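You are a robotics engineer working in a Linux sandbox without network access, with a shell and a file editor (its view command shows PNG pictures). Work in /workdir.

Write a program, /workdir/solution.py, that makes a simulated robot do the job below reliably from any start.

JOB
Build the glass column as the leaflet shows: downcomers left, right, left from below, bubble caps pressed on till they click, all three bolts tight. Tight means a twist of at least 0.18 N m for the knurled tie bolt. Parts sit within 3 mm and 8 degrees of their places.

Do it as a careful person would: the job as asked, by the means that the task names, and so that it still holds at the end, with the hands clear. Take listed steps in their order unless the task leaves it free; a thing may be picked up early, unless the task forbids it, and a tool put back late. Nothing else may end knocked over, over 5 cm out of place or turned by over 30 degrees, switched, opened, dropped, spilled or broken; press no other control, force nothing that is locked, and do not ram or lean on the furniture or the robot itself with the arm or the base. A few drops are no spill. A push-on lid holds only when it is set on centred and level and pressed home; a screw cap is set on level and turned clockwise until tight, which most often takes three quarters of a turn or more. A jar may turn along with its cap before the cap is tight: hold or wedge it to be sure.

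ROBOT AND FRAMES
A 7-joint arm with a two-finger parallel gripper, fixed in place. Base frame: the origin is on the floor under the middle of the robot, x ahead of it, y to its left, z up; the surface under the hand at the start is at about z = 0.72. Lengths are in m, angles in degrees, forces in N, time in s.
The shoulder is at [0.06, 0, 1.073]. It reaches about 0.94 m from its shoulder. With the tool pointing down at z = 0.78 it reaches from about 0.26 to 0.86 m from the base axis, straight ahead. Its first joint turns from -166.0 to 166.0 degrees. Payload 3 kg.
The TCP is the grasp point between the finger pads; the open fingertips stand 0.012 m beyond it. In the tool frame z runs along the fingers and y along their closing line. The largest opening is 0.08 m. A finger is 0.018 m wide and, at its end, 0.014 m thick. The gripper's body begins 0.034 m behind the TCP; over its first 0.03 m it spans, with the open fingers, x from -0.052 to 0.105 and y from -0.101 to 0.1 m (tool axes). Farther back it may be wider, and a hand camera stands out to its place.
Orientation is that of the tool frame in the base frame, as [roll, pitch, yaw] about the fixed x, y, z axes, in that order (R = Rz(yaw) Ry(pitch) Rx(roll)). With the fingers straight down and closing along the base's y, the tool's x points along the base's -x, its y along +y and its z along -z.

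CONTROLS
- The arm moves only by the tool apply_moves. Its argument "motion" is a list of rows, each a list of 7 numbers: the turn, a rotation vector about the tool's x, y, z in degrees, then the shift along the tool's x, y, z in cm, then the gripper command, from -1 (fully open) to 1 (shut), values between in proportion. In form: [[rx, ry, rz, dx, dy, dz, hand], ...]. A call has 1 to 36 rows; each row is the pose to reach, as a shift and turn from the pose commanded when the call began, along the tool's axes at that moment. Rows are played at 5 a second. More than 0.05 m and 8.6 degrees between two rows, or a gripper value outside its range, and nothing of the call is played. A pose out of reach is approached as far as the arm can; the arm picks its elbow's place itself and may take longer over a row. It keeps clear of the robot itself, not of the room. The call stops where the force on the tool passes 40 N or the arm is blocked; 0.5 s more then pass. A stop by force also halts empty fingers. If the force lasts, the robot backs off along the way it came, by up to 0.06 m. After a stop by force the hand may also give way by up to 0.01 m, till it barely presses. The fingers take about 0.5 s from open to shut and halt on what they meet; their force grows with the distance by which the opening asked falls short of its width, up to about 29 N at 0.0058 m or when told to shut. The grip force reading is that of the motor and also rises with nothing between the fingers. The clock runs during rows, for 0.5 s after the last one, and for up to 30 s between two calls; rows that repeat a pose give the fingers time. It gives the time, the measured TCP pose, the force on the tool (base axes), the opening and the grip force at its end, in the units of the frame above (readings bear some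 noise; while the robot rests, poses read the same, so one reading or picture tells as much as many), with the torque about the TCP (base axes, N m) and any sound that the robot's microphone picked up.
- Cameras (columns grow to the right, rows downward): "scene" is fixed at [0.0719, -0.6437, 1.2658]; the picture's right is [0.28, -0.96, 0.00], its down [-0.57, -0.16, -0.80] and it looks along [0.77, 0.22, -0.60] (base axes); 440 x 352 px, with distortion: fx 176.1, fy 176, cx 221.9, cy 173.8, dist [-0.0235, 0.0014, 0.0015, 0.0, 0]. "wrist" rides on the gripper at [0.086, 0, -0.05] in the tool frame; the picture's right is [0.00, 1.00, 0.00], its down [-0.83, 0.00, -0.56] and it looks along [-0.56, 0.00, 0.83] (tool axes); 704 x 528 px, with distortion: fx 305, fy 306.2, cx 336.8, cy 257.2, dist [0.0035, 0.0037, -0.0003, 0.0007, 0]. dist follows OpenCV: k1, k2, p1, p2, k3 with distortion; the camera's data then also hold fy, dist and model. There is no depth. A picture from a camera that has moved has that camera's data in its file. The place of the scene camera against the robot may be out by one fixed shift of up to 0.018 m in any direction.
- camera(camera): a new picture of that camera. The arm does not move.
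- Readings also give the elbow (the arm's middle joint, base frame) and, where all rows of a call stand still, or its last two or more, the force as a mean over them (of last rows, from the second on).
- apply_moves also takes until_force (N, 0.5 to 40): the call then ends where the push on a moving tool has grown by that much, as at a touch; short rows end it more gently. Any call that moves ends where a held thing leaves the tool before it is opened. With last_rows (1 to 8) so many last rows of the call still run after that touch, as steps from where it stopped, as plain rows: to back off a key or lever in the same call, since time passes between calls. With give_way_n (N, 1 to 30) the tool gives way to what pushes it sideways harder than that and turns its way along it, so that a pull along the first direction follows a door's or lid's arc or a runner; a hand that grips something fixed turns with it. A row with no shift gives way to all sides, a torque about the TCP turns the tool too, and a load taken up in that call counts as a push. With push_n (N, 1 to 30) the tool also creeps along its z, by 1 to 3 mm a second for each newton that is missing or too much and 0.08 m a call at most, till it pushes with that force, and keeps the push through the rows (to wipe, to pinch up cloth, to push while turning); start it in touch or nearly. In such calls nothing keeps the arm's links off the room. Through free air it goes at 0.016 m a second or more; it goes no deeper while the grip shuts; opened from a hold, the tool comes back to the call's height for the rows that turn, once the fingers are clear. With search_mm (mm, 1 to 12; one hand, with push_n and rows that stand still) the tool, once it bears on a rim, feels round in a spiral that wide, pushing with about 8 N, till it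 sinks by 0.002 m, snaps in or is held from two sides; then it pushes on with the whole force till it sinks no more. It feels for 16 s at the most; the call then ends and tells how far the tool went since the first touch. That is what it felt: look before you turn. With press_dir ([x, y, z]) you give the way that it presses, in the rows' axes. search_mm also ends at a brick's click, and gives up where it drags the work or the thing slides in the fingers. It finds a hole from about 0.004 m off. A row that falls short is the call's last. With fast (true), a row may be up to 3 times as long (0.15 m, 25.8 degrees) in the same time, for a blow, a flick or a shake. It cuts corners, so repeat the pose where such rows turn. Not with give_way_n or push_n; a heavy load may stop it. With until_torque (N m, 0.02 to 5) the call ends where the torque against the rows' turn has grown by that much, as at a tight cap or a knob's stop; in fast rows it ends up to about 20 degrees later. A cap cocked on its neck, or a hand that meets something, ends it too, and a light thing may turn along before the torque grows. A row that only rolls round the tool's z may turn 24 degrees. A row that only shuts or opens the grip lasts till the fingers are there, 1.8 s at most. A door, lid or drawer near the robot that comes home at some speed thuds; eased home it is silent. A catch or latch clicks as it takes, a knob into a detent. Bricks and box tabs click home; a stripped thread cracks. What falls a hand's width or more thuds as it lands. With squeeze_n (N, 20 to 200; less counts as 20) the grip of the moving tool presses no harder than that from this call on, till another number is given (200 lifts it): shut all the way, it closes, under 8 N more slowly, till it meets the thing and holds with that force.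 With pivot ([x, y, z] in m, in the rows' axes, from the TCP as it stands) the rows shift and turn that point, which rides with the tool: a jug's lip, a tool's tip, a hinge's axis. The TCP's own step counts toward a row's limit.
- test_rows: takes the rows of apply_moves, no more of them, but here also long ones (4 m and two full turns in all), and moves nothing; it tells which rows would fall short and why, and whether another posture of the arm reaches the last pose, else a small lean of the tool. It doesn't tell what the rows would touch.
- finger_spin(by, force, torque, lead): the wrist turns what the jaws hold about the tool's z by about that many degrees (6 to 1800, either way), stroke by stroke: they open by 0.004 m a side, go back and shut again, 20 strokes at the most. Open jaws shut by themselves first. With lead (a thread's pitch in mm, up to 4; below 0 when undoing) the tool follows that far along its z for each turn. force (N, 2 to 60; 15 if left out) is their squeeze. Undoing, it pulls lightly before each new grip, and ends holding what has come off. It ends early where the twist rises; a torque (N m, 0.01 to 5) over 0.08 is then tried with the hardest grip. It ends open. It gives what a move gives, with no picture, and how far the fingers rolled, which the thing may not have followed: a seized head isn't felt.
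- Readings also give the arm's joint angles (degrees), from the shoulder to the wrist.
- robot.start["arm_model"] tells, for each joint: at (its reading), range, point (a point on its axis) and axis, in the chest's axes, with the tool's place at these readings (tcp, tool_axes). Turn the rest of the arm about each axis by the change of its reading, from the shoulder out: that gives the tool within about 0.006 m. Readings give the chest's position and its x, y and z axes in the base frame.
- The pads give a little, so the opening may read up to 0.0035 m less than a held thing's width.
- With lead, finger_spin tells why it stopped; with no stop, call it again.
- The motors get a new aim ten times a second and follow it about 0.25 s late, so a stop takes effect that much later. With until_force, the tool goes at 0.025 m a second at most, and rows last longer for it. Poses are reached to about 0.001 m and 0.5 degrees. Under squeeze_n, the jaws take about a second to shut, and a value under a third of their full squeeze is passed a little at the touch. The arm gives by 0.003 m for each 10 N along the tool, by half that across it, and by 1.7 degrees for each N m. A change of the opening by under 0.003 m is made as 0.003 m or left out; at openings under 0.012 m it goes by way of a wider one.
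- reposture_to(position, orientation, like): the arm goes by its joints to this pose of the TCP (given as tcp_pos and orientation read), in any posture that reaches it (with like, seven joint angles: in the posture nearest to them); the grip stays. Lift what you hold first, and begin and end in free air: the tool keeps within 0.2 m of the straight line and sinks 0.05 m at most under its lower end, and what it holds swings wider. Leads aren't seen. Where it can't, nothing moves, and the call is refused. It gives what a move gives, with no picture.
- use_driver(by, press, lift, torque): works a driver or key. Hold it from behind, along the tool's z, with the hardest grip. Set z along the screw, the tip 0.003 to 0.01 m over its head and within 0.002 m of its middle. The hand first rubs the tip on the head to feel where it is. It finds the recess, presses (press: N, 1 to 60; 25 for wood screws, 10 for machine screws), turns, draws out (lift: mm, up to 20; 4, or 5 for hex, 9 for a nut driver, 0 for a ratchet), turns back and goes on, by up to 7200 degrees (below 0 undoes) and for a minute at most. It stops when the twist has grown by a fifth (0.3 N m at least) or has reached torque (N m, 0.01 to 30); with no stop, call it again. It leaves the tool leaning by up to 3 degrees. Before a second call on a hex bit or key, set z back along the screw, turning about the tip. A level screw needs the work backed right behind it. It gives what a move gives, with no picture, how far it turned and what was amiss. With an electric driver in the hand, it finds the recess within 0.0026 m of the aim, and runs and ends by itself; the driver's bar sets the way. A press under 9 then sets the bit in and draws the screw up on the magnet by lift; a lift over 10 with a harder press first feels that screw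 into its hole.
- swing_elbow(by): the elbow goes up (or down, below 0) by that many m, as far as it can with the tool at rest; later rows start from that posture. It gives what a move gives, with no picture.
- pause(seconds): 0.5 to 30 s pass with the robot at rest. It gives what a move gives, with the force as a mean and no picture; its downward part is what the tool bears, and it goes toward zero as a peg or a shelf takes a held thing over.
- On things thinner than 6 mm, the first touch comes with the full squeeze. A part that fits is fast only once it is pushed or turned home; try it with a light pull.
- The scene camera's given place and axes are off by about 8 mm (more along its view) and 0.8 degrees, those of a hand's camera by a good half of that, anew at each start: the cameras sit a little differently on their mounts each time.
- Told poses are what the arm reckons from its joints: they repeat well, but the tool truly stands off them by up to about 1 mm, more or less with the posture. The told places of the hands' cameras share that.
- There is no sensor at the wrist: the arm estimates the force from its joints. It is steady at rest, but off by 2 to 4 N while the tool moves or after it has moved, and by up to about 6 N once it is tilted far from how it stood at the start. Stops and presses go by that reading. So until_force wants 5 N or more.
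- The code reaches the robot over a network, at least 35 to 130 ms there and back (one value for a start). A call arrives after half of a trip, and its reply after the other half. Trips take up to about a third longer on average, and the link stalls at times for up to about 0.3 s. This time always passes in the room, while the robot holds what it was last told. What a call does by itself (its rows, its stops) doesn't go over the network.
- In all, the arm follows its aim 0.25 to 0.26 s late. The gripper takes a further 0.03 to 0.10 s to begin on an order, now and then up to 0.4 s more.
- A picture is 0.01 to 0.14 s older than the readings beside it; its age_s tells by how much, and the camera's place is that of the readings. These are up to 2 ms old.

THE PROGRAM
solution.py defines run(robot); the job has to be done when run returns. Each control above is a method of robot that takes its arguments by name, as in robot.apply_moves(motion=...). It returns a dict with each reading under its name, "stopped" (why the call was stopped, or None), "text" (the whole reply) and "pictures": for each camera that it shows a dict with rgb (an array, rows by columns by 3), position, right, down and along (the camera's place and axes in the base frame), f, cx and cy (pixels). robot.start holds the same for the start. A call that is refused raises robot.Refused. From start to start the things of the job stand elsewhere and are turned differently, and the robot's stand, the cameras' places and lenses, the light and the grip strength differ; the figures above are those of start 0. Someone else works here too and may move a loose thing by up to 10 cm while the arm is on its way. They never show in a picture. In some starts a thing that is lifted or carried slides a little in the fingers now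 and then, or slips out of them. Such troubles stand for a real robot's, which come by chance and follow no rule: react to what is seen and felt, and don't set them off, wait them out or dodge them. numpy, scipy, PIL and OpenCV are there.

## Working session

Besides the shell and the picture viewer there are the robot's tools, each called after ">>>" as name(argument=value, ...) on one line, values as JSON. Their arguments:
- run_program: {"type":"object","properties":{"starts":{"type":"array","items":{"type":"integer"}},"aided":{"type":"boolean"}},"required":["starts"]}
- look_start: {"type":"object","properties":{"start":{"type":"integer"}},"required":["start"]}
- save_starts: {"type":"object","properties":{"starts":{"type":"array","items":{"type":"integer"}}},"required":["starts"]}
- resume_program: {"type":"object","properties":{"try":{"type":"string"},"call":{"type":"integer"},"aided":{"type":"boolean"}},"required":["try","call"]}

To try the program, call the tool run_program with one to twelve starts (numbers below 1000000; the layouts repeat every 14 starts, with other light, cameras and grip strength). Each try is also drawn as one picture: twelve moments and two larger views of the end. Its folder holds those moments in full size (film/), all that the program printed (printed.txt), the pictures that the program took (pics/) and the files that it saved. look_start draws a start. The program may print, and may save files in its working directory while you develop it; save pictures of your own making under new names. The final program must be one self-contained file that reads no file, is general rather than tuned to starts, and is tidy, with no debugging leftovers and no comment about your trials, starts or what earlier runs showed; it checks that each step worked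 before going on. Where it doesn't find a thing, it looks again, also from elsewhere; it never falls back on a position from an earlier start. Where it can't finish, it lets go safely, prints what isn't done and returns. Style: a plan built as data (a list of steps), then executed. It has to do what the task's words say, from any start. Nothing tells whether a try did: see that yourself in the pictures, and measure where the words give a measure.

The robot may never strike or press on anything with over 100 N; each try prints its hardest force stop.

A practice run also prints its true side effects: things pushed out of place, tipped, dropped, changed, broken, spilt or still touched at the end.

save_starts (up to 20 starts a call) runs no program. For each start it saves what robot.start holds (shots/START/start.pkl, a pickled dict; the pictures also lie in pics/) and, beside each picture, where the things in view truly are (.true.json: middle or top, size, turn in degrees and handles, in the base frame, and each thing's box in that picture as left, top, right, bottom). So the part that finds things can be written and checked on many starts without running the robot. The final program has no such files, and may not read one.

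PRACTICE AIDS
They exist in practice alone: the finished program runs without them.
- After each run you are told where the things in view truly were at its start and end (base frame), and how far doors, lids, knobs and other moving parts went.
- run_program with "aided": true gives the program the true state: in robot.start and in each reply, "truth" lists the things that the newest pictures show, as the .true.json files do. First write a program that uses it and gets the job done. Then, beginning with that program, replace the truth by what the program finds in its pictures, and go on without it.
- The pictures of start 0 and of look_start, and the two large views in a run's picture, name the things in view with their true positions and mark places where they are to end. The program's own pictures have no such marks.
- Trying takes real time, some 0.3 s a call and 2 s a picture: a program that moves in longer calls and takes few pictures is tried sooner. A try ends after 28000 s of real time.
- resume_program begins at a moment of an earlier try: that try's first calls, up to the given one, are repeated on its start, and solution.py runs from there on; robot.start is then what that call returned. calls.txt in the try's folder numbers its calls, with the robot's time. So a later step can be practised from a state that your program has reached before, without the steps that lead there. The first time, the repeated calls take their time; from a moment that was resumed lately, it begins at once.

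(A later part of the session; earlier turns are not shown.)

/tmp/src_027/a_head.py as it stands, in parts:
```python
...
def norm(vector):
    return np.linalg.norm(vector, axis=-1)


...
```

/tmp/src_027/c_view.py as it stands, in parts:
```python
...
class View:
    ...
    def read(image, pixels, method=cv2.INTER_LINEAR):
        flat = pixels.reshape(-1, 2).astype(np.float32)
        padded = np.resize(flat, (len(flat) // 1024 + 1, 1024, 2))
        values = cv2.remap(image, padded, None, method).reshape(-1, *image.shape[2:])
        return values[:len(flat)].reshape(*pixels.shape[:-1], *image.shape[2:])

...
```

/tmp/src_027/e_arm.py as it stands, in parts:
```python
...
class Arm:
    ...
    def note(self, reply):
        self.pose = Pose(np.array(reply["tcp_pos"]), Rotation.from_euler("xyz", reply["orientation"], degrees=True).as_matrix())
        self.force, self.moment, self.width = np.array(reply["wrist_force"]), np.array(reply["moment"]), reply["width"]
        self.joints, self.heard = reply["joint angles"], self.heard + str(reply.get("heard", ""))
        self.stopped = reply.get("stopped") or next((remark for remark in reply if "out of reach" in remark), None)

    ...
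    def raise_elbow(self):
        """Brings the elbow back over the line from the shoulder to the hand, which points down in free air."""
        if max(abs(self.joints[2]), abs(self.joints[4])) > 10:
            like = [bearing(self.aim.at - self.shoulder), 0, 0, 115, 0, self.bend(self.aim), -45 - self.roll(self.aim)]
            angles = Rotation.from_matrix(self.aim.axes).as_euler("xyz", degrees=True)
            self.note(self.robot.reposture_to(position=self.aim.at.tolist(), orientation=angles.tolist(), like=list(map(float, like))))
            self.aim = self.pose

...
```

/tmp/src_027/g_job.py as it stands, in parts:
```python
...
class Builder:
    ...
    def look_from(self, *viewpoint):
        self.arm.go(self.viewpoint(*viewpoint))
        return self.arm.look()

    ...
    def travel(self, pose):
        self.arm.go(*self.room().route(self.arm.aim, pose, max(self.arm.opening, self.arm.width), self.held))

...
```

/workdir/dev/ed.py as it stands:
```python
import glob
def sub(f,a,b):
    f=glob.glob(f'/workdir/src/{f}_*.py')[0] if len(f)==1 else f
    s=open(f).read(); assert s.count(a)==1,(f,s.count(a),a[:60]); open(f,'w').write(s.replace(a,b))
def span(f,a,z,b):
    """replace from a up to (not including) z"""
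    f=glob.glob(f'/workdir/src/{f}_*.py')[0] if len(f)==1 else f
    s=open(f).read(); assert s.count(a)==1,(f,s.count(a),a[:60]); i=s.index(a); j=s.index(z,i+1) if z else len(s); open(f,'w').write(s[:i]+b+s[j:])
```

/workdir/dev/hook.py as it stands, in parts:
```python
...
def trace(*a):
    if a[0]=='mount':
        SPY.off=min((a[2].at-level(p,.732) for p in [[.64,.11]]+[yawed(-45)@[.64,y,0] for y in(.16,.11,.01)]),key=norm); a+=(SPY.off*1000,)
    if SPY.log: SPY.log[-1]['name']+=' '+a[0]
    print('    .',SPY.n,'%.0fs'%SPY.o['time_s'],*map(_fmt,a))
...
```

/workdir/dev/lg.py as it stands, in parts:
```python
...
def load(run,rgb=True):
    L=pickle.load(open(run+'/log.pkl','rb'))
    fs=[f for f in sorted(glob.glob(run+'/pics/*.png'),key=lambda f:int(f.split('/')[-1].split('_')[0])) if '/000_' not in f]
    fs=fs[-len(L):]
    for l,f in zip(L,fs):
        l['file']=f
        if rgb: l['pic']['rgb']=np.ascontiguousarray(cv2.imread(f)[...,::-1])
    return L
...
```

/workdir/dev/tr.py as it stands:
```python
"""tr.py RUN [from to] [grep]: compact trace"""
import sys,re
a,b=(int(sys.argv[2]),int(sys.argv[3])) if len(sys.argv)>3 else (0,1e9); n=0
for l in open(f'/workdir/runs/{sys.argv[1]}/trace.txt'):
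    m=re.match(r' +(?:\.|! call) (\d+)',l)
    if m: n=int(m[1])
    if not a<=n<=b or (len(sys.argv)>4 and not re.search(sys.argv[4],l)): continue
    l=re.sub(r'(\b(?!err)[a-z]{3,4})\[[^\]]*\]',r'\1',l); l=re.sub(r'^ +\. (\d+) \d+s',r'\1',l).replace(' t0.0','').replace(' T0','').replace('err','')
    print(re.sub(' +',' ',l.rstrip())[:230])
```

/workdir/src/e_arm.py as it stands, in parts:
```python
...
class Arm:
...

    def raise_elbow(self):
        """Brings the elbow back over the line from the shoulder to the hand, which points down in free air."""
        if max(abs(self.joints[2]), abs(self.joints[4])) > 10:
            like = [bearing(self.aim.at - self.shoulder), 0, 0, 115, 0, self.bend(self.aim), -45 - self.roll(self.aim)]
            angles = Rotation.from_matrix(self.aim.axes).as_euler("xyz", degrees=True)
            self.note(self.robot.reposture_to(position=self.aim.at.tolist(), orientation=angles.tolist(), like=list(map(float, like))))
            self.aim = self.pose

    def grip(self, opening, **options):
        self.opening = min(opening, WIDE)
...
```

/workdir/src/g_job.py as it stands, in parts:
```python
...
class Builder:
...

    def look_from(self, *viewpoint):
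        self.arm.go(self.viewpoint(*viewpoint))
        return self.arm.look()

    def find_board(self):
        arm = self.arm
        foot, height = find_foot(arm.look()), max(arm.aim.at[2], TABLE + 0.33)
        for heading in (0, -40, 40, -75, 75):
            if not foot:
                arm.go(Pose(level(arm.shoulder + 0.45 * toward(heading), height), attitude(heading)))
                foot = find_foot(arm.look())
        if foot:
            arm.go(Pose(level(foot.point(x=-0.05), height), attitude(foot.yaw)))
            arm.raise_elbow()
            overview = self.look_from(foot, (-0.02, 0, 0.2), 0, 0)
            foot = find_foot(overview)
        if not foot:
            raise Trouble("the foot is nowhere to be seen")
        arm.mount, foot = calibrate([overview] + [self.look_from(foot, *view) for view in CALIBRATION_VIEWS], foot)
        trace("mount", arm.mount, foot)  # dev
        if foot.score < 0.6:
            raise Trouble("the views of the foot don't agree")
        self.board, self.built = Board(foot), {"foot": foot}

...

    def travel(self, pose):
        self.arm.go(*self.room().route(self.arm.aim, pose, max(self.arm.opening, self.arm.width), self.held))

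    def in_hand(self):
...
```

>>> run_program(starts=[84,86,87,89,92,93,94,96], aided=true)

```text
start 84: the program ran to its end; ended at 1620 s after 966 calls; force stops 0; side effects: none; picture: runs/028_start84/film.png
truly, at the start (base frame, m): sight glass middle [0.933, -0.145, 0.749], turned -14.0 degrees; bubble plate middle [0.778, -0.311, 0.75], turned 45.0 degrees; brass downcomer middle [0.444, -0.414, 0.748], turned -86.0 degrees; sight glass middle [0.845, -0.237, 0.749], turned -135.0 degrees; bubble plate middle [0.714, -0.247, 0.75], turned -135.0 degrees; brass downcomer middle [0.389, -0.453, 0.75], turned -135.0 degrees; sight glass middle [0.841, -0.054, 0.749], turned -159.0 degrees; bubble plate middle [0.651, -0.184, 0.75], turned 45.0 degrees; brass downcomer middle [0.35, -0.491, 0.75], turned -135.0 degrees; sight glass middle [0.765, -0.115, 0.749], turned -105.0 degrees; three-lobed head flange middle [0.327, -0.589, 0.757], turned -135.0 degrees; dial thermometer middle [0.348, -0.358, 0.736], turned 160.0 degrees; bubble cap middle [0.51, -0.47, 0.741], turned -129.0 degrees; bubble cap middle [0.431, -0.495, 0.741], turned -135.0 degrees; bubble cap middle [0.413, -0.611, 0.741], turned 65.0 degrees; knurled tie bolt middle [0.545, -0.544, 0.821], turned -135.0 degrees
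truly, at the end (base frame, m): sight glass middle [0.565, -0.339, 0.88], turned -135.0 degrees; bubble plate middle [0.565, -0.34, 0.866], turned 44.0 degrees; sight glass middle [0.566, -0.34, 0.806], turned -91.0 degrees; bubble plate middle [0.565, -0.34, 0.792], turned 44.0 degrees; sight glass middle [0.566, -0.34, 0.843], turned 156.0 degrees; bubble plate middle [0.566, -0.34, 0.829], turned -135.0 degrees; sight glass middle [0.565, -0.34, 0.769], turned -120.0 degrees; three-lobed head flange middle [0.575, -0.349, 0.91], turned -136.0 degrees; dial thermometer middle [0.566, -0.339, 0.927], turned -132.0 degrees; knurled tie bolt middle [0.602, -0.377, 0.828], turned 180.0 degrees; knurled tie bolt middle [0.579, -0.289, 0.828], turned -91.0 degrees; knurled tie bolt middle [0.515, -0.353, 0.828], turned -120.0 degrees; column foot middle [0.569, -0.343, 0.744], turned -135.0 degrees; column kit board middle [0.587, -0.361, 0.748], turned -135.0 degrees; column leaflet middle [0.952, -0.382, 0.853], turned -136.0 degrees
 the glass is no longer where it was | DROP cap h54 1mm T0 | DROP cap h45 1mm T0 | DROP downc h47 1mm T0 | DROP cap h48 2mm T0 | DROP therm h43 1mm T66 | the thermometer does not sit as it should |the column is built

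start 86: the program ran to its end; ended at 1531 s after 974 calls; force stops 0; side effects: none; picture: runs/028_start86/film.png
truly, at the start (base frame, m): sight glass middle [0.904, -0.207, 0.749], turned -37.0 degrees; bubble plate middle [0.742, -0.347, 0.75], turned 45.0 degrees; brass downcomer middle [0.392, -0.449, 0.75], turned -135.0 degrees; sight glass middle [0.825, -0.284, 0.749], turned -114.0 degrees; bubble plate middle [0.679, -0.283, 0.75], turned -135.0 degrees; brass downcomer middle [0.353, -0.488, 0.75], turned -135.0 degrees; sight glass middle [0.785, -0.092, 0.749], turned -75.0 degrees; bubble plate middle [0.615, -0.219, 0.75], turned 45.0 degrees; brass downcomer middle [0.315, -0.527, 0.75], turned -135.0 degrees; sight glass middle [0.739, -0.202, 0.749], turned -135.0 degrees; three-lobed head flange middle [0.292, -0.624, 0.757], turned -135.0 degrees; dial thermometer middle [0.676, -0.159, 0.751], turned -51.0 degrees; bubble cap middle [0.435, -0.492, 0.741], turned -135.0 degrees; bubble cap middle [0.396, -0.53, 0.741], turned -135.0 degrees; bubble cap middle [0.357, -0.569, 0.741], turned -135.0 degrees; knurled tie bolt middle [0.509, -0.58, 0.821], turned -135.0 degrees
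truly, at the end (base frame, m): sight glass middle [0.531, -0.376, 0.806], turned -69.0 degrees; bubble plate middle [0.531, -0.375, 0.792], turned 45.0 degrees; sight glass middle [0.531, -0.375, 0.843], turned -107.0 degrees; sight glass middle [0.53, -0.375, 0.769], turned -151.0 degrees; three-lobed head flange middle [0.539, -0.384, 0.91], turned -136.0 degrees; dial thermometer middle [0.531, -0.375, 0.927], turned -132.0 degrees; knurled tie bolt middle [0.567, -0.412, 0.828], turned -171.0 degrees; knurled tie bolt middle [0.544, -0.325, 0.828], turned -65.0 degrees; knurled tie bolt middle [0.48, -0.388, 0.828], turned -135.0 degrees; column foot middle [0.534, -0.379, 0.744], turned -135.0 degrees; column kit board middle [0.552, -0.396, 0.748], turned -135.0 degrees
 DROP cap h37 1mm T0 | DROP downc h35 1mm T0 | DROP cap h50 1mm T0 | DROP cap h38 7mm T19 | the cap does not go into its place | the cap does not go into its place | the cap does not go into its place |the column is built

start 87: the program ran to its end; ended at 1742 s after 810 calls; force stops 0; side effects: none; picture: runs/028_start87/film.png
truly, at the start (base frame, m): sight glass middle [0.79, 0.495, 0.749], turned 127.0 degrees; bubble plate middle [0.77, 0.28, 0.75], turned 90.0 degrees; brass downcomer middle [0.595, -0.04, 0.75], turned -90.0 degrees; sight glass middle [0.765, 0.38, 0.749], turned -90.0 degrees; bubble plate middle [0.68, 0.28, 0.75], turned -90.0 degrees; brass downcomer middle [0.599, -0.081, 0.75], turned 13.0 degrees; sight glass middle [0.674, 0.518, 0.749], turned 71.0 degrees; bubble plate middle [0.59, 0.28, 0.75], turned 90.0 degrees; brass downcomer middle [0.595, -0.15, 0.75], turned -90.0 degrees; sight glass middle [0.624, 0.407, 0.749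], turned 131.0 degrees; three-lobed head flange middle [0.648, -0.235, 0.757], turned -90.0 degrees; dial thermometer middle [0.709, -0.115, 0.751], turned -138.0 degrees; bubble cap middle [0.629, -0.033, 0.741], turned 24.0 degrees; bubble cap middle [0.655, -0.095, 0.741], turned -90.0 degrees; bubble cap middle [0.655, -0.15, 0.741], turned -90.0 degrees; knurled tie bolt middle [0.77, -0.05, 0.821], turned -90.0 degrees
truly, at the end (base frame, m): sight glass middle [0.79, 0.495, 0.749], turned 127.0 degrees; bubble plate middle [0.64, 0.11, 0.866], turned 90.0 degrees; brass downcomer middle [0.648, -0.047, 0.738], turned 68.0 degrees; sight glass middle [0.639, 0.11, 0.806], turned -49.0 degrees; bubble plate middle [0.64, 0.109, 0.792], turned 86.0 degrees; sight glass middle [0.64, 0.11, 0.843], turned 102.0 degrees; bubble plate middle [0.64, 0.11, 0.829], turned -90.0 degrees; brass downcomer middle [0.64, 0.092, 0.826], turned -58.0 degrees; sight glass middle [0.64, 0.11, 0.769], turned 116.0 degrees; three-lobed head flange middle [0.648, -0.235, 0.757], turned -90.0 degrees; dial thermometer middle [0.709, -0.115, 0.751], turned -138.0 degrees; bubble cap middle [0.655, -0.15, 0.741], turned -90.0 degrees; knurled tie bolt middle [0.77, -0.05, 0.821], turned -90.0 degrees; knurled tie bolt middle [0.77, -0.135, 0.821], turned -90.0 degrees; knurled tie bolt middle [0.77, -0.22, 0.821], turned -90.0 degrees; column foot middle [0.645, 0.11, 0.744], turned -90.0 degrees
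solution.py:342: RuntimeWarning: divide by zero encountered in divide
  return (rgb[..., 0] - rgb[..., 2]) / (rgb.mean(-1) + 10)
 DROP plate h46 0mm T0 | DROP downc h58 41mm T5 | DROP cap h29 1mm T0 | DROP cap h56 1mm T0 | the fingers met something above the cap | DROP plate h32 4mm T7 | the fingers met something above the plate | no downcomer is to be seen | no downcomer is to be seen | DROP downc h50 16mm T90 | no downcomer is to be seen | no downcomer is to be seen |not done: fit downcomer 3, fit cap 3, fi

start 89: the program ran to its end; ended at 1477 s after 899 calls; force stops 0; side effects: none; picture: runs/028_start89/film.png
truly, at the start (base frame, m): sight glass middle [0.796, 0.472, 0.749], turned 0.0 degrees; bubble plate middle [0.77, 0.28, 0.75], turned 90.0 degrees; brass downcomer middle [0.595, -0.04, 0.75], turned -90.0 degrees; sight glass middle [0.765, 0.38, 0.749], turned -90.0 degrees; bubble plate middle [0.68, 0.28, 0.75], turned -90.0 degrees; brass downcomer middle [0.595, -0.095, 0.75], turned -90.0 degrees; sight glass middle [0.682, 0.485, 0.749], turned -55.0 degrees; bubble plate middle [0.59, 0.28, 0.75], turned 90.0 degrees; brass downcomer middle [0.595, -0.15, 0.75], turned -90.0 degrees; sight glass middle [0.611, 0.365, 0.749], turned 73.0 degrees; three-lobed head flange middle [0.648, -0.235, 0.757], turned -90.0 degrees; dial thermometer middle [0.804, 0.059, 0.751], turned -67.0 degrees; bubble cap middle [0.716, -0.008, 0.741], turned 49.0 degrees; bubble cap middle [0.627, -0.092, 0.741], turned -78.0 degrees; bubble cap middle [0.655, -0.15, 0.741], turned -90.0 degrees; knurled tie bolt middle [0.77, -0.05, 0.821], turned -90.0 degrees
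truly, at the end (base frame, m): sight glass middle [0.64, 0.109, 0.806], turned -74.0 degrees; bubble plate middle [0.64, 0.109, 0.792], turned 89.0 degrees; sight glass middle [0.641, 0.11, 0.843], turned -131.0 degrees; bubble plate middle [0.64, 0.109, 0.829], turned -89.0 degrees; sight glass middle [0.64, 0.11, 0.769], turned 57.0 degrees; three-lobed head flange middle [0.653, 0.11, 0.91], turned -90.0 degrees; dial thermometer middle [0.64, 0.11, 0.927], turned -87.0 degrees; knurled tie bolt middle [0.692, 0.11, 0.828], turned -95.0 degrees; knurled tie bolt middle [0.614, 0.155, 0.828], turned -49.0 degrees; knurled tie bolt middle [0.614, 0.065, 0.828], turned -93.0 degrees; column foot middle [0.645, 0.11, 0.744], turned -90.0 degrees; column kit board middle [0.67, 0.11, 0.748], turned -90.0 degrees
 DROP downc h37 1mm T0 | DROP downc h31 55mm T0 | DROP cap h48 1mm T0 | DROP downc h51 24mm T90 | DROP cap h41 1mm T0 | DROP flang h57 17mm T8 |the column is built

start 92: the program ran to its end; ended at 1710 s after 1076 calls; force stops 0; side effects: none; picture: runs/028_start92/film.png
truly, at the start (base frame, m): sight glass middle [0.806, -0.276, 0.749], turned -135.0 degrees; bubble plate middle [0.672, -0.417, 0.75], turned 45.0 degrees; brass downcomer middle [0.322, -0.52, 0.75], turned -135.0 degrees; sight glass middle [0.739, -0.343, 0.749], turned -135.0 degrees; bubble plate middle [0.608, -0.354, 0.75], turned -135.0 degrees; brass downcomer middle [0.283, -0.559, 0.75], turned -135.0 degrees; sight glass middle [0.73, -0.183, 0.749], turned 35.0 degrees; bubble plate middle [0.544, -0.29, 0.75], turned 45.0 degrees; brass downcomer middle [0.244, -0.598, 0.75], turned -135.0 degrees; sight glass middle [0.637, -0.248, 0.749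], turned 7.0 degrees; three-lobed head flange middle [0.221, -0.695, 0.757], turned -135.0 degrees; dial thermometer middle [0.573, -0.512, 0.751], turned 47.0 degrees; bubble cap middle [0.372, -0.547, 0.741], turned -47.0 degrees; bubble cap middle [0.325, -0.601, 0.741], turned -135.0 degrees; bubble cap middle [0.279, -0.615, 0.741], turned 69.0 degrees; knurled tie bolt middle [0.438, -0.651, 0.821], turned -135.0 degrees
truly, at the end (base frame, m): sight glass middle [0.46, -0.446, 0.806], turned -165.0 degrees; bubble plate middle [0.46, -0.446, 0.792], turned 42.0 degrees; sight glass middle [0.46, -0.446, 0.843], turned -25.0 degrees; bubble plate middle [0.46, -0.446, 0.829], turned -135.0 degrees; sight glass middle [0.459, -0.446, 0.769], turned -9.0 degrees; three-lobed head flange middle [0.469, -0.455, 0.91], turned -135.0 degrees; dial thermometer middle [0.46, -0.445, 0.927], turned -132.0 degrees; knurled tie bolt middle [0.496, -0.483, 0.828], turned -163.0 degrees; knurled tie bolt middle [0.473, -0.395, 0.828], turned -79.0 degrees; knurled tie bolt middle [0.409, -0.459, 0.828], turned -103.0 degrees; column foot middle [0.463, -0.449, 0.744], turned -135.0 degrees; column kit board middle [0.481, -0.467, 0.748], turned -135.0 degrees; column leaflet middle [0.873, -0.463, 0.853], turned -135.0 degrees
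 DROP plate h55 1mm T0 | DROP downc h33 1mm T0 | DROP cap h48 1mm T0 | the cap is no longer where it was | DROP downc h46 1mm T0 | DROP cap h28 1mm T0 | DROP plate h60 1mm T0 | stopped in row 4: the held thing left the tool | DROP cap h36 1mm T0 | DROP therm h36 2mm T0 | the thermometer does not sit as it should |the column is built

start 93: the program ran to its end; ended at 1500 s after 718 calls; force stops 0; side effects: none; picture: runs/028_start93/film.png
truly, at the start (base frame, m): sight glass middle [0.872, -0.262, 0.746], turned 35.0 degrees; bubble plate middle [0.672, -0.417, 0.75], turned 45.0 degrees; brass downcomer middle [0.364, -0.501, 0.748], turned 169.0 degrees; sight glass middle [0.739, -0.343, 0.749], turned -135.0 degrees; bubble plate middle [0.608, -0.354, 0.75], turned -135.0 degrees; brass downcomer middle [0.283, -0.559, 0.75], turned -135.0 degrees; sight glass middle [0.752, -0.161, 0.749], turned -76.0 degrees; bubble plate middle [0.544, -0.29, 0.75], turned 45.0 degrees; brass downcomer middle [0.244, -0.598, 0.75], turned -135.0 degrees; sight glass middle [0.668, -0.272, 0.749], turned -135.0 degrees; three-lobed head flange middle [0.221, -0.695, 0.757], turned -135.0 degrees; dial thermometer middle [0.575, -0.576, 0.751], turned 156.0 degrees; bubble cap middle [0.364, -0.562, 0.741], turned -135.0 degrees; bubble cap middle [0.325, -0.601, 0.741], turned -135.0 degrees; bubble cap middle [0.286, -0.64, 0.741], turned -135.0 degrees; knurled tie bolt middle [0.438, -0.651, 0.821], turned -135.0 degrees
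truly, at the end (base frame, m): sight glass middle [0.872, -0.262, 0.745], turned 35.0 degrees; bubble plate middle [0.46, -0.446, 0.866], turned 45.0 degrees; brass downcomer middle [0.358, -0.485, 0.738], turned -171.0 degrees; sight glass middle [0.46, -0.446, 0.806], turned -165.0 degrees; bubble plate middle [0.46, -0.446, 0.792], turned 46.0 degrees; sight glass middle [0.46, -0.445, 0.843], turned -120.0 degrees; bubble plate middle [0.46, -0.445, 0.829], turned -133.0 degrees; brass downcomer middle [0.448, -0.458, 0.826], turned -132.0 degrees; sight glass middle [0.46, -0.446, 0.769], turned -150.0 degrees; three-lobed head flange middle [0.221, -0.695, 0.757], turned -135.0 degrees; dial thermometer middle [0.575, -0.576, 0.751], turned 156.0 degrees; bubble cap middle [0.286, -0.64, 0.741], turned -135.0 degrees; knurled tie bolt middle [0.438, -0.651, 0.821], turned -135.0 degrees; knurled tie bolt middle [0.378, -0.711, 0.821], turned -135.0 degrees; knurled tie bolt middle [0.318, -0.771, 0.821], turned -135.0 degrees; column foot middle [0.463, -0.449, 0.744], turned -135.0 degrees
 DROP downc h36 20mm T90 | DROP cap h44 2mm T0 | DROP plate h53 5mm T8 | DROP cap h60 2mm T0 | DROP plate h52 4mm T7 | no downcomer is to be seen | no downcomer is to be seen | no downcomer is to be seen | no downcomer is to be seen | no downcomer is to be seen |not done: fit downcomer 3, fit cap 3, fi

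start 94: the program ran to its end; ended at 1368 s after 880 calls; force stops 0; side effects: none; picture: runs/028_start94/film.png
truly, at the start (base frame, m): sight glass middle [0.789, 0.501, 0.749], turned -177.0 degrees; bubble plate middle [0.77, 0.28, 0.75], turned 90.0 degrees; brass downcomer middle [0.595, -0.04, 0.75], turned -90.0 degrees; sight glass middle [0.765, 0.38, 0.749], turned -90.0 degrees; bubble plate middle [0.68, 0.28, 0.75], turned -90.0 degrees; brass downcomer middle [0.595, -0.095, 0.75], turned -90.0 degrees; sight glass middle [0.619, 0.471, 0.749], turned -109.0 degrees; bubble plate middle [0.59, 0.28, 0.75], turned 90.0 degrees; brass downcomer middle [0.595, -0.15, 0.75], turned -90.0 degrees; sight glass middle [0.647, 0.361, 0.749], turned -105.0 degrees; three-lobed head flange middle [0.648, -0.235, 0.757], turned -90.0 degrees; dial thermometer middle [0.806, 0.164, 0.751], turned -47.0 degrees; bubble cap middle [0.747, -0.007, 0.741], turned -103.0 degrees; bubble cap middle [0.655, -0.095, 0.741], turned -90.0 degrees; bubble cap middle [0.655, -0.15, 0.741], turned -90.0 degrees; knurled tie bolt middle [0.77, -0.05, 0.821], turned -90.0 degrees
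truly, at the end (base frame, m): sight glass middle [0.64, 0.111, 0.88], turned 78.0 degrees; bubble plate middle [0.64, 0.111, 0.866], turned 90.0 degrees; sight glass middle [0.64, 0.111, 0.806], turned -74.0 degrees; bubble plate middle [0.64, 0.111, 0.792], turned 89.0 degrees; sight glass middle [0.64, 0.111, 0.843], turned -124.0 degrees; bubble plate middle [0.64, 0.11, 0.829], turned -91.0 degrees; sight glass middle [0.64, 0.111, 0.769], turned -120.0 degrees; three-lobed head flange middle [0.653, 0.111, 0.91], turned -90.0 degrees; dial thermometer middle [0.64, 0.111, 0.927], turned -87.0 degrees; knurled tie bolt middle [0.692, 0.11, 0.828], turned -129.0 degrees; knurled tie bolt middle [0.614, 0.155, 0.828], turned -50.0 degrees; knurled tie bolt middle [0.614, 0.065, 0.828], turned -17.0 degrees; column foot middle [0.645, 0.11, 0.744], turned -90.0 degrees; column kit board middle [0.67, 0.11, 0.748], turned -90.0 degrees
 DROP downc h55 1mm T0 | stopped in row 4: the held thing left the tool | DROP downc h58 1mm T0 | DROP cap h59 1mm T0 | stopped in row 5: the held thing left the tool | DROP therm h38 1mm T0 |the column is built

start 96: the program ran to its end; ended at 1543 s after 969 calls; force stops 0; side effects: none; picture: runs/028_start96/film.png
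truly, at the start (base frame, m): sight glass middle [0.765, 0.475, 0.749], turned -90.0 degrees; bubble plate middle [0.77, 0.28, 0.75], turned 90.0 degrees; brass downcomer middle [0.595, -0.04, 0.75], turned -90.0 degrees; sight glass middle [0.765, 0.38, 0.749], turned -90.0 degrees; bubble plate middle [0.68, 0.28, 0.75], turned -90.0 degrees; brass downcomer middle [0.595, -0.095, 0.75], turned -90.0 degrees; sight glass middle [0.68, 0.458, 0.749], turned -1.0 degrees; bubble plate middle [0.59, 0.28, 0.75], turned 90.0 degrees; brass downcomer middle [0.595, -0.15, 0.75], turned -90.0 degrees; sight glass middle [0.665, 0.38, 0.749], turned -90.0 degrees; three-lobed head flange middle [0.648, -0.235, 0.757], turned -90.0 degrees; dial thermometer middle [0.528, -0.127, 0.751], turned -59.0 degrees; bubble cap middle [0.623, -0.006, 0.741], turned 30.0 degrees; bubble cap middle [0.655, -0.095, 0.741], turned -90.0 degrees; bubble cap middle [0.672, -0.149, 0.741], turned -35.0 degrees; knurled tie bolt middle [0.77, -0.05, 0.821], turned -90.0 degrees
truly, at the end (base frame, m): sight glass middle [0.64, 0.11, 0.88], turned -46.0 degrees; bubble plate middle [0.64, 0.11, 0.866], turned 90.0 degrees; brass downcomer middle [0.64, 0.127, 0.789], turned -57.0 degrees; sight glass middle [0.64, 0.11, 0.806], turned -76.0 degrees; bubble plate middle [0.64, 0.11, 0.792], turned 89.0 degrees; sight glass middle [0.64, 0.11, 0.843], turned 28.0 degrees; bubble plate middle [0.64, 0.11, 0.829], turned -91.0 degrees; brass downcomer middle [0.64, 0.128, 0.863], turned 15.0 degrees; sight glass middle [0.64, 0.11, 0.769], turned -105.0 degrees; three-lobed head flange middle [0.653, 0.11, 0.91], turned -90.0 degrees; bubble cap middle [0.64, 0.11, 0.799], turned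 29.0 degrees; bubble cap middle [0.64, 0.109, 0.836], turned -31.0 degrees; knurled tie bolt middle [0.692, 0.11, 0.828], turned -100.0 degrees; knurled tie bolt middle [0.614, 0.155, 0.828], turned -72.0 degrees; column leaflet middle [0.941, 0.407, 0.853], turned -90.0 degrees; column foot middle [0.645, 0.11, 0.744], turned -90.0 degrees
 DROP downc h56 2mm T0 | DROP cap h58 1mm T0 | DROP downc h43 9mm T25 | DROP cap h53 2mm T0 | DROP downc h25 1mm T0 | DROP cap h37 2mm T0 | DROP flang h34 14mm T0 | the fingers did not close on the thermometer | out of reach, approached as far as the arm can | out of reach, approached as far as the arm can | out of reach, approached as far as the arm can | out of reach, approached as far as the arm can |not done: fit the thermometer
```

```bash
cd /workdir/dev; python tr.py 028_start96 | tail -32 | cut -c1-220; cat mv.py
```

```text
876 stroke bolt 1 2187.95 True [0.3 1.4 0.8]
882 stroke bolt 2 2189.19 True [-0.1 2.6 0.7]
888 stroke bolt 3 2162.33 True [0.4 2.3 2.1]
891 round bolt s83 [-0.1,-0.2,6.4] y0/-100; bolt s77 [-0.1,0.3,6.6] y0/-71; bolt s72 [-0.4,-0.1,6.4] y0/-83; flan s91 [0.9,-0.3,-0.1] y-0/-90;
895 stroke bolt 1 2199.71 True [-1.7 2.8 1.3]
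901 stroke bolt 2 2190.32 True [-2.6 0.7 3.1]
907 stroke bolt 3 2162.89 True [-0.3 2.4 0.8]
910 round bolt s83 [-0.1,-0.2,6.4] y0/-100; bolt s77 [-0.1,0.3,6.6] y0/-72; bolt s72 [-0.4,-0.1,6.4] y0/-83; flan s91 [0.9,-0.3,-0.1] y-0/-90;
914 stroke bolt 1 2212.96 True [-0.3 1.4 1.9]
920 stroke bolt 2 2190.85 True [-2.7 1.3 1.7]
926 stroke bolt 3 2164.33 True [-0.2 3.4 1.5]
929 round bolt s83 [-0.1,-0.2,6.4] y0/-100; bolt s77 [-0.1,0.3,6.6] y0/-72; bolt s72 [-0.4,-0.1,6.4] y0/-83; flan s91 [0.9,-0.3,-0.1] y-0/-90;
933 flange flan s58 [0.4,-0.4,-0.6] y-0/-90;
fit the thermometer
933 way 0.08 h31 l-0 h3 l-0
937 examined ther s50 t2.5 [-68.2,48.7,1.1] y152/-55;
937 way 0.08 h32 l-3 h3 l-0
 the fingers did not close on the thermometer
fit the thermometer
 ! call 948 None {'out of reach, approached as far as the arm can': 'row 14 (row 14: joint 1 at its end (1 is at the shoulder); short by 0.027 m and 0.0 degrees)'} [0.7182, 0.3546, 0.9837] [-2.7, 1.1, 0.9] 0.0795
 out of reach, approached as far as the arm can
fit the thermometer
 ! call 954 None {'out of reach, approached as far as the arm can': 'row 15 (row 15: joint 1 at its end (1 is at the shoulder); short by 0.025 m and 0.0 degrees)'} [0.6435, 0.4018, 0.9829] [-1.8, 1.0, 1.6] 0.0795
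 out of reach, approached as far as the arm can
fit the thermometer
 ! call 962 None {'out of reach, approached as far as the arm can': 'row 2 (row 2: joint 1 at its end (1 is at the shoulder); short by 0.006 m and 7.0 degrees)'} [0.6915, 0.3709, 0.9823] [-0.8, 1.5, 1.9] 0.0795
 out of reach, approached as far as the arm can
fit the thermometer
 ! call 968 None {'out of reach, approached as far as the arm can': 'row 14 (row 14: joint 1 at its end (1 is at the shoulder); short by 0.038 m and 0.0 degrees)'} [0.6958, 0.3692, 0.9828] [-0.9, 1.6, 1.9] 0.0795
 out of reach, approached as far as the arm can
 ! call 969 None {'out of reach, approached as far as the arm can': 'row 1 (row 1: joint 1 at its end (1 is at the shoulder); short by 0.017 m and 0.0 degrees)'} [0.6959, 0.3678, 1.006] [-1.5, 2.2, 1.5] 0.0795
not done: fit the thermometer
import sys,pickle,numpy as np
for n,k,o in pickle.load(open(f'/workdir/runs/{sys.argv[1]}/moves.pkl','rb')):
    if int(sys.argv[2])<=n<=int(sys.argv[3]):
        m=k.pop('motion'); print(n,len(m),np.round(m[-1],2).tolist(),k or '',(np.array(o['tcp_pos'])*1000).round(1).tolist(),o['orientation'],'F',o['wrist_force'],'w',o['width'],(o['stopped'] or '')[11:40],o.get('heard',''),*([o['joint angles'],o['elbow']] if len(sys.argv)>4 else []))
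```

```bash
cd /workdir/dev; python mv.py 028_start96 929 956 j | cut -c1-260; python - <<'E'
import pickle,glob,numpy as np
for f in sorted(glob.glob('../runs/02[238]*/moves.pkl')):
    M=pickle.load(open(f,'rb')); J=np.array([o['joint angles'] for n,k,o in M]); i=abs(J[:,2]).argmax()
    print(f[8:19],'j3max',J[i,2],'at',M[i][0],'late max',abs(J[10:,2]).max(),'at',M[10+abs(J[10:,2]).argmax()][0],'j5',abs(J[10:,4]).max(),'min j2',J[10:,1].min())
E
```

```text
930 6 [0.0, 0.0, 0.0, -5.25, 0.56, -4.32, 0.1]  [641.1, 108.2, 963.8] [180.0, 0.1, -127.0] F [-0.6, 1.3, 0.4] w 0.0355   [56.7, 21.3, -49.0, 115.8, 20.5, 51.7, -56.2] [0.2029, 0.1038, 1.348]
932 3 [0.0, 0.0, 0.0, -7.0, 0.0, -1.99, 0.0]  [683.2, 164.7, 983.2] [180.0, 0.1, -127.0] F [-1.0, 1.6, 0.6] w 0.0395   [54.8, 29.2, -46.1, 101.8, 24.1, 59.3, -53.2] [0.226, 0.132, 1.3209]
934 13 [0.03, 0.09, 21.31, 26.22, -7.88, 15.71, -0.3]  [587.6, -92.0, 826.7] [179.9, -0.1, -148.6] F [-1.0, 2.6, 1.3] w 0.0515   [36.2, 31.4, -43.8, 127.7, 38.8, 35.1, -67.9] [0.2671, 0.081, 1.312]
936 3 [0.03, -0.03, -0.03, 6.99, -0.01, 2.02, -0.3]  [528.5, -128.8, 806.3] [179.9, 0.0, -148.5] F [-0.4, 2.2, 1.1] w 0.0515   [31.9, 28.0, -42.0, 136.8, 41.8, 28.2, -76.3] [0.2609, 0.06, 1.3229]
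938 4 [0.03, 2.5, -0.53, 0.02, 0.08, 0.46, -0.3]  [528.0, -127.9, 801.5] [180.0, -2.6, -148.0] F [-1.9, 1.4, 0.5] w 0.0515   [34.2, 30.2, -43.8, 135.8, 40.3, 29.8, -74.6] [0.2661, 0.071, 1.316]
939 8 [0.0, 0.0, 0.0, -0.13, -0.0, 3.0, -0.3] {'until_force': 8} [528.0, -128.1, 771.4] [180.0, -2.6, -148.0] F [-1.8, 1.9, 1.6] w 0.0515   [29.6, 34.1, -38.2, 134.2, 44.7, 27.2, -77.6] [0.286, 0.0699, 1.2979]
940 2 [0.0, 0.0, 0.0, 0.0, 0.0, 0.0, 1.0]  [527.9, -128.1, 771.5] [180.0, -2.6, -148.0] F [-1.8, 1.9, 1.5] w 0.0   [29.6, 34.1, -38.2, 134.2, 44.7, 27.2, -77.6] [0.286, 0.0699, 1.2979]
941 2 [0.0, 0.0, 0.0, 0.0, 0.0, 0.0, -0.3]  [527.9, -128.1, 771.5] [180.0, -2.6, -148.0] F [-1.8, 1.8, 1.5] w 0.0515   [29.6, 34.1, -38.2, 134.2, 44.7, 27.2, -77.6] [0.286, 0.0699, 1.2979]
942 4 [0.0, 0.0, 0.0, 0.15, 0.0, -3.5, -0.3]  [527.7, -127.9, 806.9] [180.0, -2.6, -148.0] F [-0.4, 1.7, -0.9] w 0.0515   [34.2, 29.0, -44.1, 136.2, 38.5, 29.9, -73.4] [0.2621, 0.068, 1.321]
943 26 [19.54, 6.8, -126.67, -24.69, 12.0, -18.74, -0.3]  [679.6, 108.9, 982.9] [179.9, -15.2, -19.7] F [-1.2, 0.9, 1.3] w 0.0515   [129.4, -33.5, -111.6, 114.2, -53.4, 50.6, -115.1] [0.246, -0.106, 1.3201]
944 3 [0.01, -0.06, 0.08, 3.15, -2.35, 0.84, -1.0]  [717.6, 120.3, 982.5] [179.9, -15.1, -19.7] F [-0.4, 0.4, 1.1] w 0.0795   [137.2, -39.1, -115.9, 104.9, -55.3, 54.8, -115.7] [0.277, -0.1, 1.296]
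946 9 [0.01, -0.03, 0.08, 9.25, 26.33, 2.48, -1.0]  [718.8, -159.9, 982.8] [-180.0, -15.1, -20.1] F [-0.8, 0.7, 1.3] w 0.0795   [111.3, -41.1, -115.2, 104.7, -52.5, 50.1, -142.2] [0.2141, -0.191, 1.288]
948 16 [0.01, -0.03, -0.04, -19.19, -54.48, -5.16, -1.0]  [718.2, 354.6, 983.7] [179.9, -14.9, -20.1] F [-2.7, 1.1, 0.9] w 0.0795   [163.8, -75.3, -91.7, 78.3, -90.0, 89.3, -97.9] [0.377, -0.006, 1.1509]
949 10 [0.13, 0.1, -0.12, 4.7, 24.38, 1.36, -1.0]  [680.9, 108.9, 982.7] [-179.9, -15.2, -20.0] F [-0.8, 1.1, 2.5] w 0.0795   [122.5, -75.5, -84.9, 111.5, -89.3, 85.2, -104.8] [0.293, -0.2119, 1.1589]
950 3 [-0.03, -0.06, -0.01, -3.85, -0.48, -1.05, -1.0]  [645.1, 126.4, 982.1] [-179.9, -15.2, -20.0] F [-0.1, 1.1, 1.3] w 0.0795   [120.3, -74.3, -83.8, 117.9, -88.2, 85.1, -100.3] [0.283, -0.219, 1.1671]
952 8 [-0.03, -0.06, -0.01, 9.24, 26.3, 2.44, -1.0]  [645.3, -153.8, 982.5] [-179.9, -15.2, -20.0] F [-0.3, 1.6, 1.3] w 0.0795   [91.5, -80.7, -82.3, 118.3, -89.8, 82.6, -128.8] [0.1499, -0.3081, 1.1351]
954 16 [-0.03, -0.06, -0.01, -19.18, -54.52, -5.15, -1.0]  [643.5, 401.8, 982.9] [180.0, -15.2, -20.0] F [-1.8, 1.0, 1.6] w 0.0795   [163.7, -73.2, -90.8, 88.8, -88.4, 90.1, -87.7] [0.374, -0.0062, 1.1629]
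955 11 [0.01, -0.2, -0.03, 13.01, 26.27, 3.52, -1.0]  [681.3, 109.6, 982.8] [-179.9, -14.7, -19.9] F [-1.7, 2.1, 1.4] w 0.0795   [122.8, -75.4, -85.0, 111.0, -88.7, 85.3, -105.1] [0.294, -0.2109, 1.16]
956 3 [-0.04, 0.09, 0.02, 2.46, 3.1, 0.65, -1.0]  [695.1, 71.4, 982.2] [-179.9, -14.7, -19.9] F [-0.6, 2.2, 1.1] w 0.0795   [120.0, -76.3, -85.1, 109.6, -89.2, 84.8, -109.3] [0.2839, -0.2231, 1.1549]
022_start40 j3max 48.4 at 372 late max 48.4 at 372 j5 31.4 min j2 0.7
022_start41 j3max -76.7 at 634 late max 76.7 at 634 j5 47.7 min j2 4.5
022_start43 j3max 49.8 at 243 late max 49.8 at 243 j5 43.5 min j2 1.5
022_start48 j3max -51.8 at 73 late max 51.8 at 73 j5 46.6 min j2 1.7
022_start49 j3max -54.5 at 638 late max 54.5 at 638 j5 34.4 min j2 0.8
022_start51 j3max -65.2 at 561 late max 65.2 at 561 j5 51.7 min j2 0.7
022_start53 j3max -37.4 at 548 late max 37.4 at 548 j5 111.6 min j2 -5.5
022_start56 j3max -37.5 at 535 late max 37.5 at 535 j5 69.1 min j2 3.6
022_start57 j3max -66.0 at 179 late max 66.0 at 179 j5 55.4 min j2 1.3
022_start62 j3max 37.8 at 20 late max 37.8 at 20 j5 37.9 min j2 0.9
022_start65 j3max -44.7 at 501 late max 44.7 at 501 j5 51.1 min j2 1.3
022_start67 j3max 39.3 at 661 late max 39.3 at 661 j5 64.4 min j2 -5.7
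023_start70 j3max -150.2 at 1249 late max 150.2 at 1249 j5 106.4 min j2 -39.9
023_start71 j3max -49.9 at 463 late max 49.9 at 463 j5 50.0 min j2 7.7
023_start73 j3max -58.1 at 574 late max 58.1 at 574 j5 46.5 min j2 8.9
023_start74 j3max -74.1 at 563 late max 74.1 at 563 j5 116.9 min j2 0.3
023_start76 j3max -36.0 at 690 late max 36.0 at 690 j5 49.4 min j2 9.2
023_start77 j3max -72.2 at 1177 late max 72.2 at 1177 j5 65.8 min j2 0.7
023_start79 j3max -41.4 at 843 late max 41.4 at 843 j5 50.4 min j2 0.8
023_start82 j3max -41.4 at 893 late max 41.4 at 893 j5 36.0 min j2 0.4
028_start84 j3max -54.1 at 749 late max 54.1 at 749 j5 107.5 min j2 4.5
028_start86 j3max -62.0 at 856 late max 62.0 at 856 j5 35.7 min j2 3.7
028_start87 j3max -59.2 at 438 late max 59.2 at 438 j5 50.6 min j2 8.6
028_start89 j3max -74.3 at 764 late max 74.3 at 764 j5 46.9 min j2 1.6
028_start92 j3max -38.3 at 828 late max 38.3 at 828 j5 35.5 min j2 0.8
028_start93 j3max 43.9 at 16 late max 43.0 at 20 j5 41.5 min j2 9.3
028_start94 j3max -74.7 at 675 late max 74.7 at 675 j5 49.6 min j2 1.6
028_start96 j3max -115.9 at 944 late max 115.9 at 944 j5 90.2 min j2 -80.7
```

```bash
cd /workdir; cat > solution.py <<'E'
def run(robot):
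    o=robot.pause(seconds=.5); print(o['joint angles'],o['elbow'],o['tcp_pos'],o['time_s'])
    for by in (.3,.3):
        try:
            o=robot.swing_elbow(by=by); print(o['joint angles'],o['elbow'],o['tcp_pos'],o['orientation'],o['time_s'],o['stopped'],[ (k,v) for k,v in o.items() if 'elbow' in k and k!='elbow'])
        except robot.Refused as e: print('refused',e)
E
cd dev; python - <<'E'
import glob,re,collections,numpy as np
D=collections.defaultdict(list);B=collections.defaultdict(list)
for f in sorted(glob.glob('../runs/019*/trace.txt')+glob.glob('../runs/02[238]*/trace.txt')):
    for m in re.finditer(r'(examined|placed) (\w+)\[.*?\] s(\d+) t[\d.]+ err(\[.*?\])',open(f).read()):
        (D if np.linalg.norm(eval(m[4]))<8 else B)[m[1],m[2]].append(int(m[3]))
for k in sorted(D): print(k,len(D[k]),sorted(D[k])[:7],'| off:',sorted(B[k])[::-1][:9])
E
```

```text
('examined', 'bolt') 97 [75, 75, 75, 76, 76, 76, 76] | off: [88, 87, 86, 85, 85, 83, 21, 4]
('examined', 'cap') 155 [44, 53, 54, 54, 55, 55, 57] | off: [34, 33, 32]
('examined', 'down') 139 [72, 75, 75, 76, 77, 79, 80] | off: []
('examined', 'flan') 20 [84, 85, 85, 86, 87, 87, 87] | off: [91, 90, 90, 90, 90, 90, 90, 89, 89]
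('examined', 'glas') 157 [81, 82, 83, 83, 83, 83, 84] | off: [12, 11, 10, 9, 9, 5]
('examined', 'plat') 137 [50, 53, 66, 67, 68, 68, 68] | off: []
('examined', 'ther') 45 [69, 78, 81, 82, 84, 84, 84] | off: [50]
('placed', 'bolt') 90 [65, 67, 68, 69, 69, 69, 69] | off: [79, 73, 73]
('placed', 'down') 109 [75, 76, 76, 76, 77, 78, 78] | off: []
('placed', 'flan') 31 [83, 85, 85, 86, 87, 87, 87] | off: []
('placed', 'glas') 144 [59, 61, 63, 64, 64, 64, 64] | off: []
('placed', 'plat') 114 [61, 61, 62, 62, 63, 63, 65] | off: [28, 26]
('placed', 'ther') 36 [68, 71, 75, 77, 77, 78, 78] | off: []
```

>>> resume_program(try="028_start96", call=933)

```text
start 96: the program ran to its end; ended at 1484 s after 3 calls; force stops 0; side effects: none; picture: runs/029_start96/film.png
truly, at the start (base frame, m): sight glass middle [0.765, 0.475, 0.749], turned -90.0 degrees; bubble plate middle [0.77, 0.28, 0.75], turned 90.0 degrees; brass downcomer middle [0.595, -0.04, 0.75], turned -90.0 degrees; sight glass middle [0.765, 0.38, 0.749], turned -90.0 degrees; bubble plate middle [0.68, 0.28, 0.75], turned -90.0 degrees; brass downcomer middle [0.595, -0.095, 0.75], turned -90.0 degrees; sight glass middle [0.68, 0.458, 0.749], turned -1.0 degrees; bubble plate middle [0.59, 0.28, 0.75], turned 90.0 degrees; brass downcomer middle [0.595, -0.15, 0.75], turned -90.0 degrees; sight glass middle [0.665, 0.38, 0.749], turned -90.0 degrees; three-lobed head flange middle [0.648, -0.235, 0.757], turned -90.0 degrees; dial thermometer middle [0.528, -0.127, 0.751], turned -59.0 degrees; bubble cap middle [0.623, -0.006, 0.741], turned 30.0 degrees; bubble cap middle [0.655, -0.095, 0.741], turned -90.0 degrees; bubble cap middle [0.672, -0.149, 0.741], turned -35.0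 degrees; knurled tie bolt middle [0.77, -0.05, 0.821], turned -90.0 degrees
truly, at the end (base frame, m): sight glass middle [0.64, 0.11, 0.806], turned -76.0 degrees; bubble plate middle [0.64, 0.11, 0.792], turned 89.0 degrees; sight glass middle [0.64, 0.11, 0.843], turned 28.0 degrees; bubble plate middle [0.64, 0.11, 0.829], turned -91.0 degrees; sight glass middle [0.64, 0.11, 0.769], turned -105.0 degrees; three-lobed head flange middle [0.653, 0.11, 0.91], turned -90.0 degrees; dial thermometer middle [0.528, -0.127, 0.751], turned -59.0 degrees; knurled tie bolt middle [0.692, 0.11, 0.828], turned -100.0 degrees; knurled tie bolt middle [0.614, 0.155, 0.828], turned -72.0 degrees; knurled tie bolt middle [0.614, 0.065, 0.828], turned -83.0 degrees; column foot middle [0.645, 0.11, 0.744], turned -90.0 degrees; column kit board middle [0.67, 0.11, 0.748], turned -90.0 degrees; column leaflet middle [0.941, 0.407, 0.853], turned -90.0 degrees
[54.8, 29.1, -46.1, 101.8, 24.1, 59.3, -53.2] [0.2258, 0.1321, 1.3208] [0.683, 0.1645, 0.9835] 1481.1
[26.1, 21.8, -12.7, 102.6, 5.6, 56.0, -41.8] [0.2409, 0.0681, 1.336] [0.6832, 0.1642, 0.9838] [-179.9, 0.1, -127.0] 1482.7 None []
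[26.2, 21.8, -12.7, 102.7, 5.7, 56.0, -41.8] [0.2409, 0.069, 1.3359] [0.6831, 0.1643, 0.9837] [-180.0, 0.1, -127.0] 1483.7 None []
```

```bash
cd /workdir/dev; python - <<'E'
from ed import *
sub('e','''    def raise_elbow(self):
        """Brings the elbow back over the line from the shoulder to the hand, which points down in free air."""
''','''    def raise_elbow(self):
        """Swings the elbow back up if it has wandered to one side."""
        if abs(self.joints[2]) > 30:
            self.note(self.robot.swing_elbow(by=0.3))
            self.aim = self.pose

    def square_up(self):
        """Takes the posture with the elbow over the line from the shoulder to the hand, which points down in free air."""
''')
sub('g','arm.raise_elbow()','arm.square_up()')
sub('g','''    def look_from(self, *viewpoint):
''','''    def look_from(self, *viewpoint):
        self.arm.raise_elbow()
''')
sub('g','''    def travel(self, pose):
''','''    def travel(self, pose):
        self.arm.raise_elbow()
''')
sub('c','(rgb.mean(-1) + 10)','(abs(rgb.mean(-1)) + 10)')
E
for r in 87 93; do echo == $r; python tr.py 028_start$r 0 9999 'DROP|fingers|survey|no down|examined (down|cap|plat)' | sed -E 's/(flan|bolt|glas|ther) s[^;]*; ?//g' | cut -c1-200 | head -36; done
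```

```text
== 87
35 survey 18 plat s62 [-0.0,-0.6,2.2] y-93/90; plat s42 [2.4,0.6,-3.2] y-113/-90; plat s39 [-1.2,3.0,-6.0] y90/90; bolt s71 [0.1,-84
57 examined plat s73 [0.5,-0.4,0.0] y-89/-90;
 DROP plate h46 0mm
91 survey 17 plat s48 [-0.5,0.9,-2.8] y87/90; plat s45 [-1.5,1.9,-4.8] y-88/-90; plat s36 [1.1,2.7,-4.8] y-140/90; bolt s71 [-0.3,
95 examined plat s76 [0.6,-0.2,-0.4] y-90/-90;
115 examined down s86 [0.4,-0.1,-0.5];
 DROP downc h58 41mm T5
149 survey 15 plat s64 [0.1,-0.7,-0.0] y90/90; plat s41 [-1.1,3.3,-5.8] y105/90; glas s79 [-0.6
171 survey 15 plat s49 [-0.3,-0.3,2.4] y106/90; plat s38 [-1.0,2.9,-7.1] y105/90; glas s86 [-0.3,-
175 examined down s97 t4.8 [0.8,0.0,-0.0] T5;
194 examined cap s69 [-0.2,-0.3,-0.2];
 DROP cap h29 1mm
229 survey 14 plat s56 [-0.5,0.0,1.3] y91/90; plat s46 [-0.7,3.0,-6.1] y73/90; glas s77 [-0.8,-
251 survey 14 plat s51 [-0.7,-1.1,0.5] y90/90; plat s41 [-0.5,3.1,-6.3] y73/90; glas s74 [-0.6,-1.
255 examined cap s74 [1.2,0.2,-1.6];
298 examined plat s73 [0.4,-0.3,-0.4] y90/90;
317 examined down s96 [0.4,0.1,-0.3];
335 examined cap s70 [-0.1,-0.0,-0.3];
 DROP cap h56 1mm
370 survey 10 plat s58 [-0.7,-0.2,0.5] y89/90; th
392 survey 10 plat s42 [-1.1,2.8,-6.6] y91/90; glas s71 [-1.0,-1.0,0.4]
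396 examined cap s65 [0.9,-0.1,-0.9];
 the fingers met something above the cap
421 survey 10 plat s38 [-1.3,3.1,-6.7] y80/90; 
443 survey 10 plat s39 [-1.1,2.8,-6.1] y79/90; th
447 examined cap s70 [0.7,-0.5,-0.7];
490 examined plat s75 [0.4,-0.1,-0.5] y90/90;
 DROP plate h32 4mm T7
524 survey 8 plat s50 [-0.7,-1.0,-1.3] T7 y90/90; ther s58 [-0.4,0.3,1.7]
546 survey 8 plat s47 [-0.3,-4.0,-4.8] T7 y87/90; ther s56 [-0.6,0.6,3.2] y7
550 examined plat s53 t4.5 [0.1,-0.8,-2.5] T7 y81/90;
 the fingers met something above the plate
574 survey 8 plat s61 t8.6 [-0.2,-0.5,-0.1] T7 y89/90; ther s59 [-0.1,1
596 survey 8 plat s68 [0.5,-1.5,0.1] T7 y90/90; ther s53 [0.0,1.6,1.8] y
600 examined plat s70 t7.3 [0.9,-0.8,-0.5] T7 y89/90;
 no downcomer is to be seen
== 93
36 survey 18 plat s70 [-0.2,0.1,0.9] y-135/-135; plat s67 [0.5,-0.1,1.3] y-154/45; plat s64 [-0.4,-0.4,0.6] y45/45; bol
59 examined plat s76 [-0.1,0.3,-0.1] y-135/-135;
79 examined down s99 [0.1,-0.3,0.1];
 DROP downc h36 20mm T90
113 survey 15 plat s68 [-0.2,-0.6,0.1] y45/45; plat s68 [0.7,0.1,0.5] y46/45; glas s9
135 survey 15 plat s71 [0.1,-0.2,-0.2] y45/45; plat s50 [-0.3,-0.6,0.2] y45/45; glas s95 [-0.3
139 examined down s100 [-0.1,0.2,-0.1];
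157 examined cap s76 [0.3,-0.2,-0.7];
 DROP cap h44 2mm
191 survey 14 plat s75 [-0.3,-0.3,0.4] y46/45; plat s60 [0.5,0.2,0.7] y46/45; glas s9
213 survey 14 plat s57 [0.8,0.0,0.3] y44/45; plat s50 [1.6,1.2,-4.8] y46/45; glas s95
217 examined cap s74 [0.3,0.4,-0.3];
260 examined plat s79 [0.2,-0.0,-0.0] y45/45;
 DROP plate h53 5mm T8
294 survey 12 plat s74 t9.4 [0.0,0.0,-0.0] T8 y47/46; plat s65 [-0.1,-0.4,-0.0] y44/45; glas s9
316 survey 12 plat s78 t10.3 [-0.1,-0.1,0.2] T8 y46/46; plat s57 [-0.5,-0.5,0.5] y45/45; bolt s71 [0.6,0.3,0.1] y-0/-13
320 examined plat s76 t9.1 [-0.2,-0.2,0.1] T8 y45/46;
340 examined down s99 [-0.1,0.4,0.1];
361 examined cap s77 [0.6,-0.6,-1.0];
 DROP cap h60 2mm
395 survey 10 plat s58 [-0.1,-0.7,0.1] y44/45; glas s80 t17.6 [-0
417 survey 10 plat s52 [-0.2,-0.5,0.5] y45/45; glas s82 t17.3 [-0.
421 examined cap s76 [0.4,-0.4,-0.5];
464 examined plat s76 [-0.7,-0.3,0.0] y45/45;
 DROP plate h52 4mm T7
498 survey 8 plat s43 [2.4,1.2,-2.0] T7 y60/45; ther s79 
520 survey 8 plat s36 [3.5,-1.7,-5.1] T7 y26/45; ther s68 [
524 examined plat s76 t7.3 [0.3,-0.2,-0.3] T7 y45/45;
 no downcomer is to be seen
560 survey 7 cap s53 [0.5,
582 survey 7 cap s62 [0.7
 no downcomer is to be seen
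605 survey 7 cap s56 [0.9,0.0
627 survey 7 cap s53 [0.7
 no downcomer is to be seen
650 survey 7 cap s64 [0.5
```

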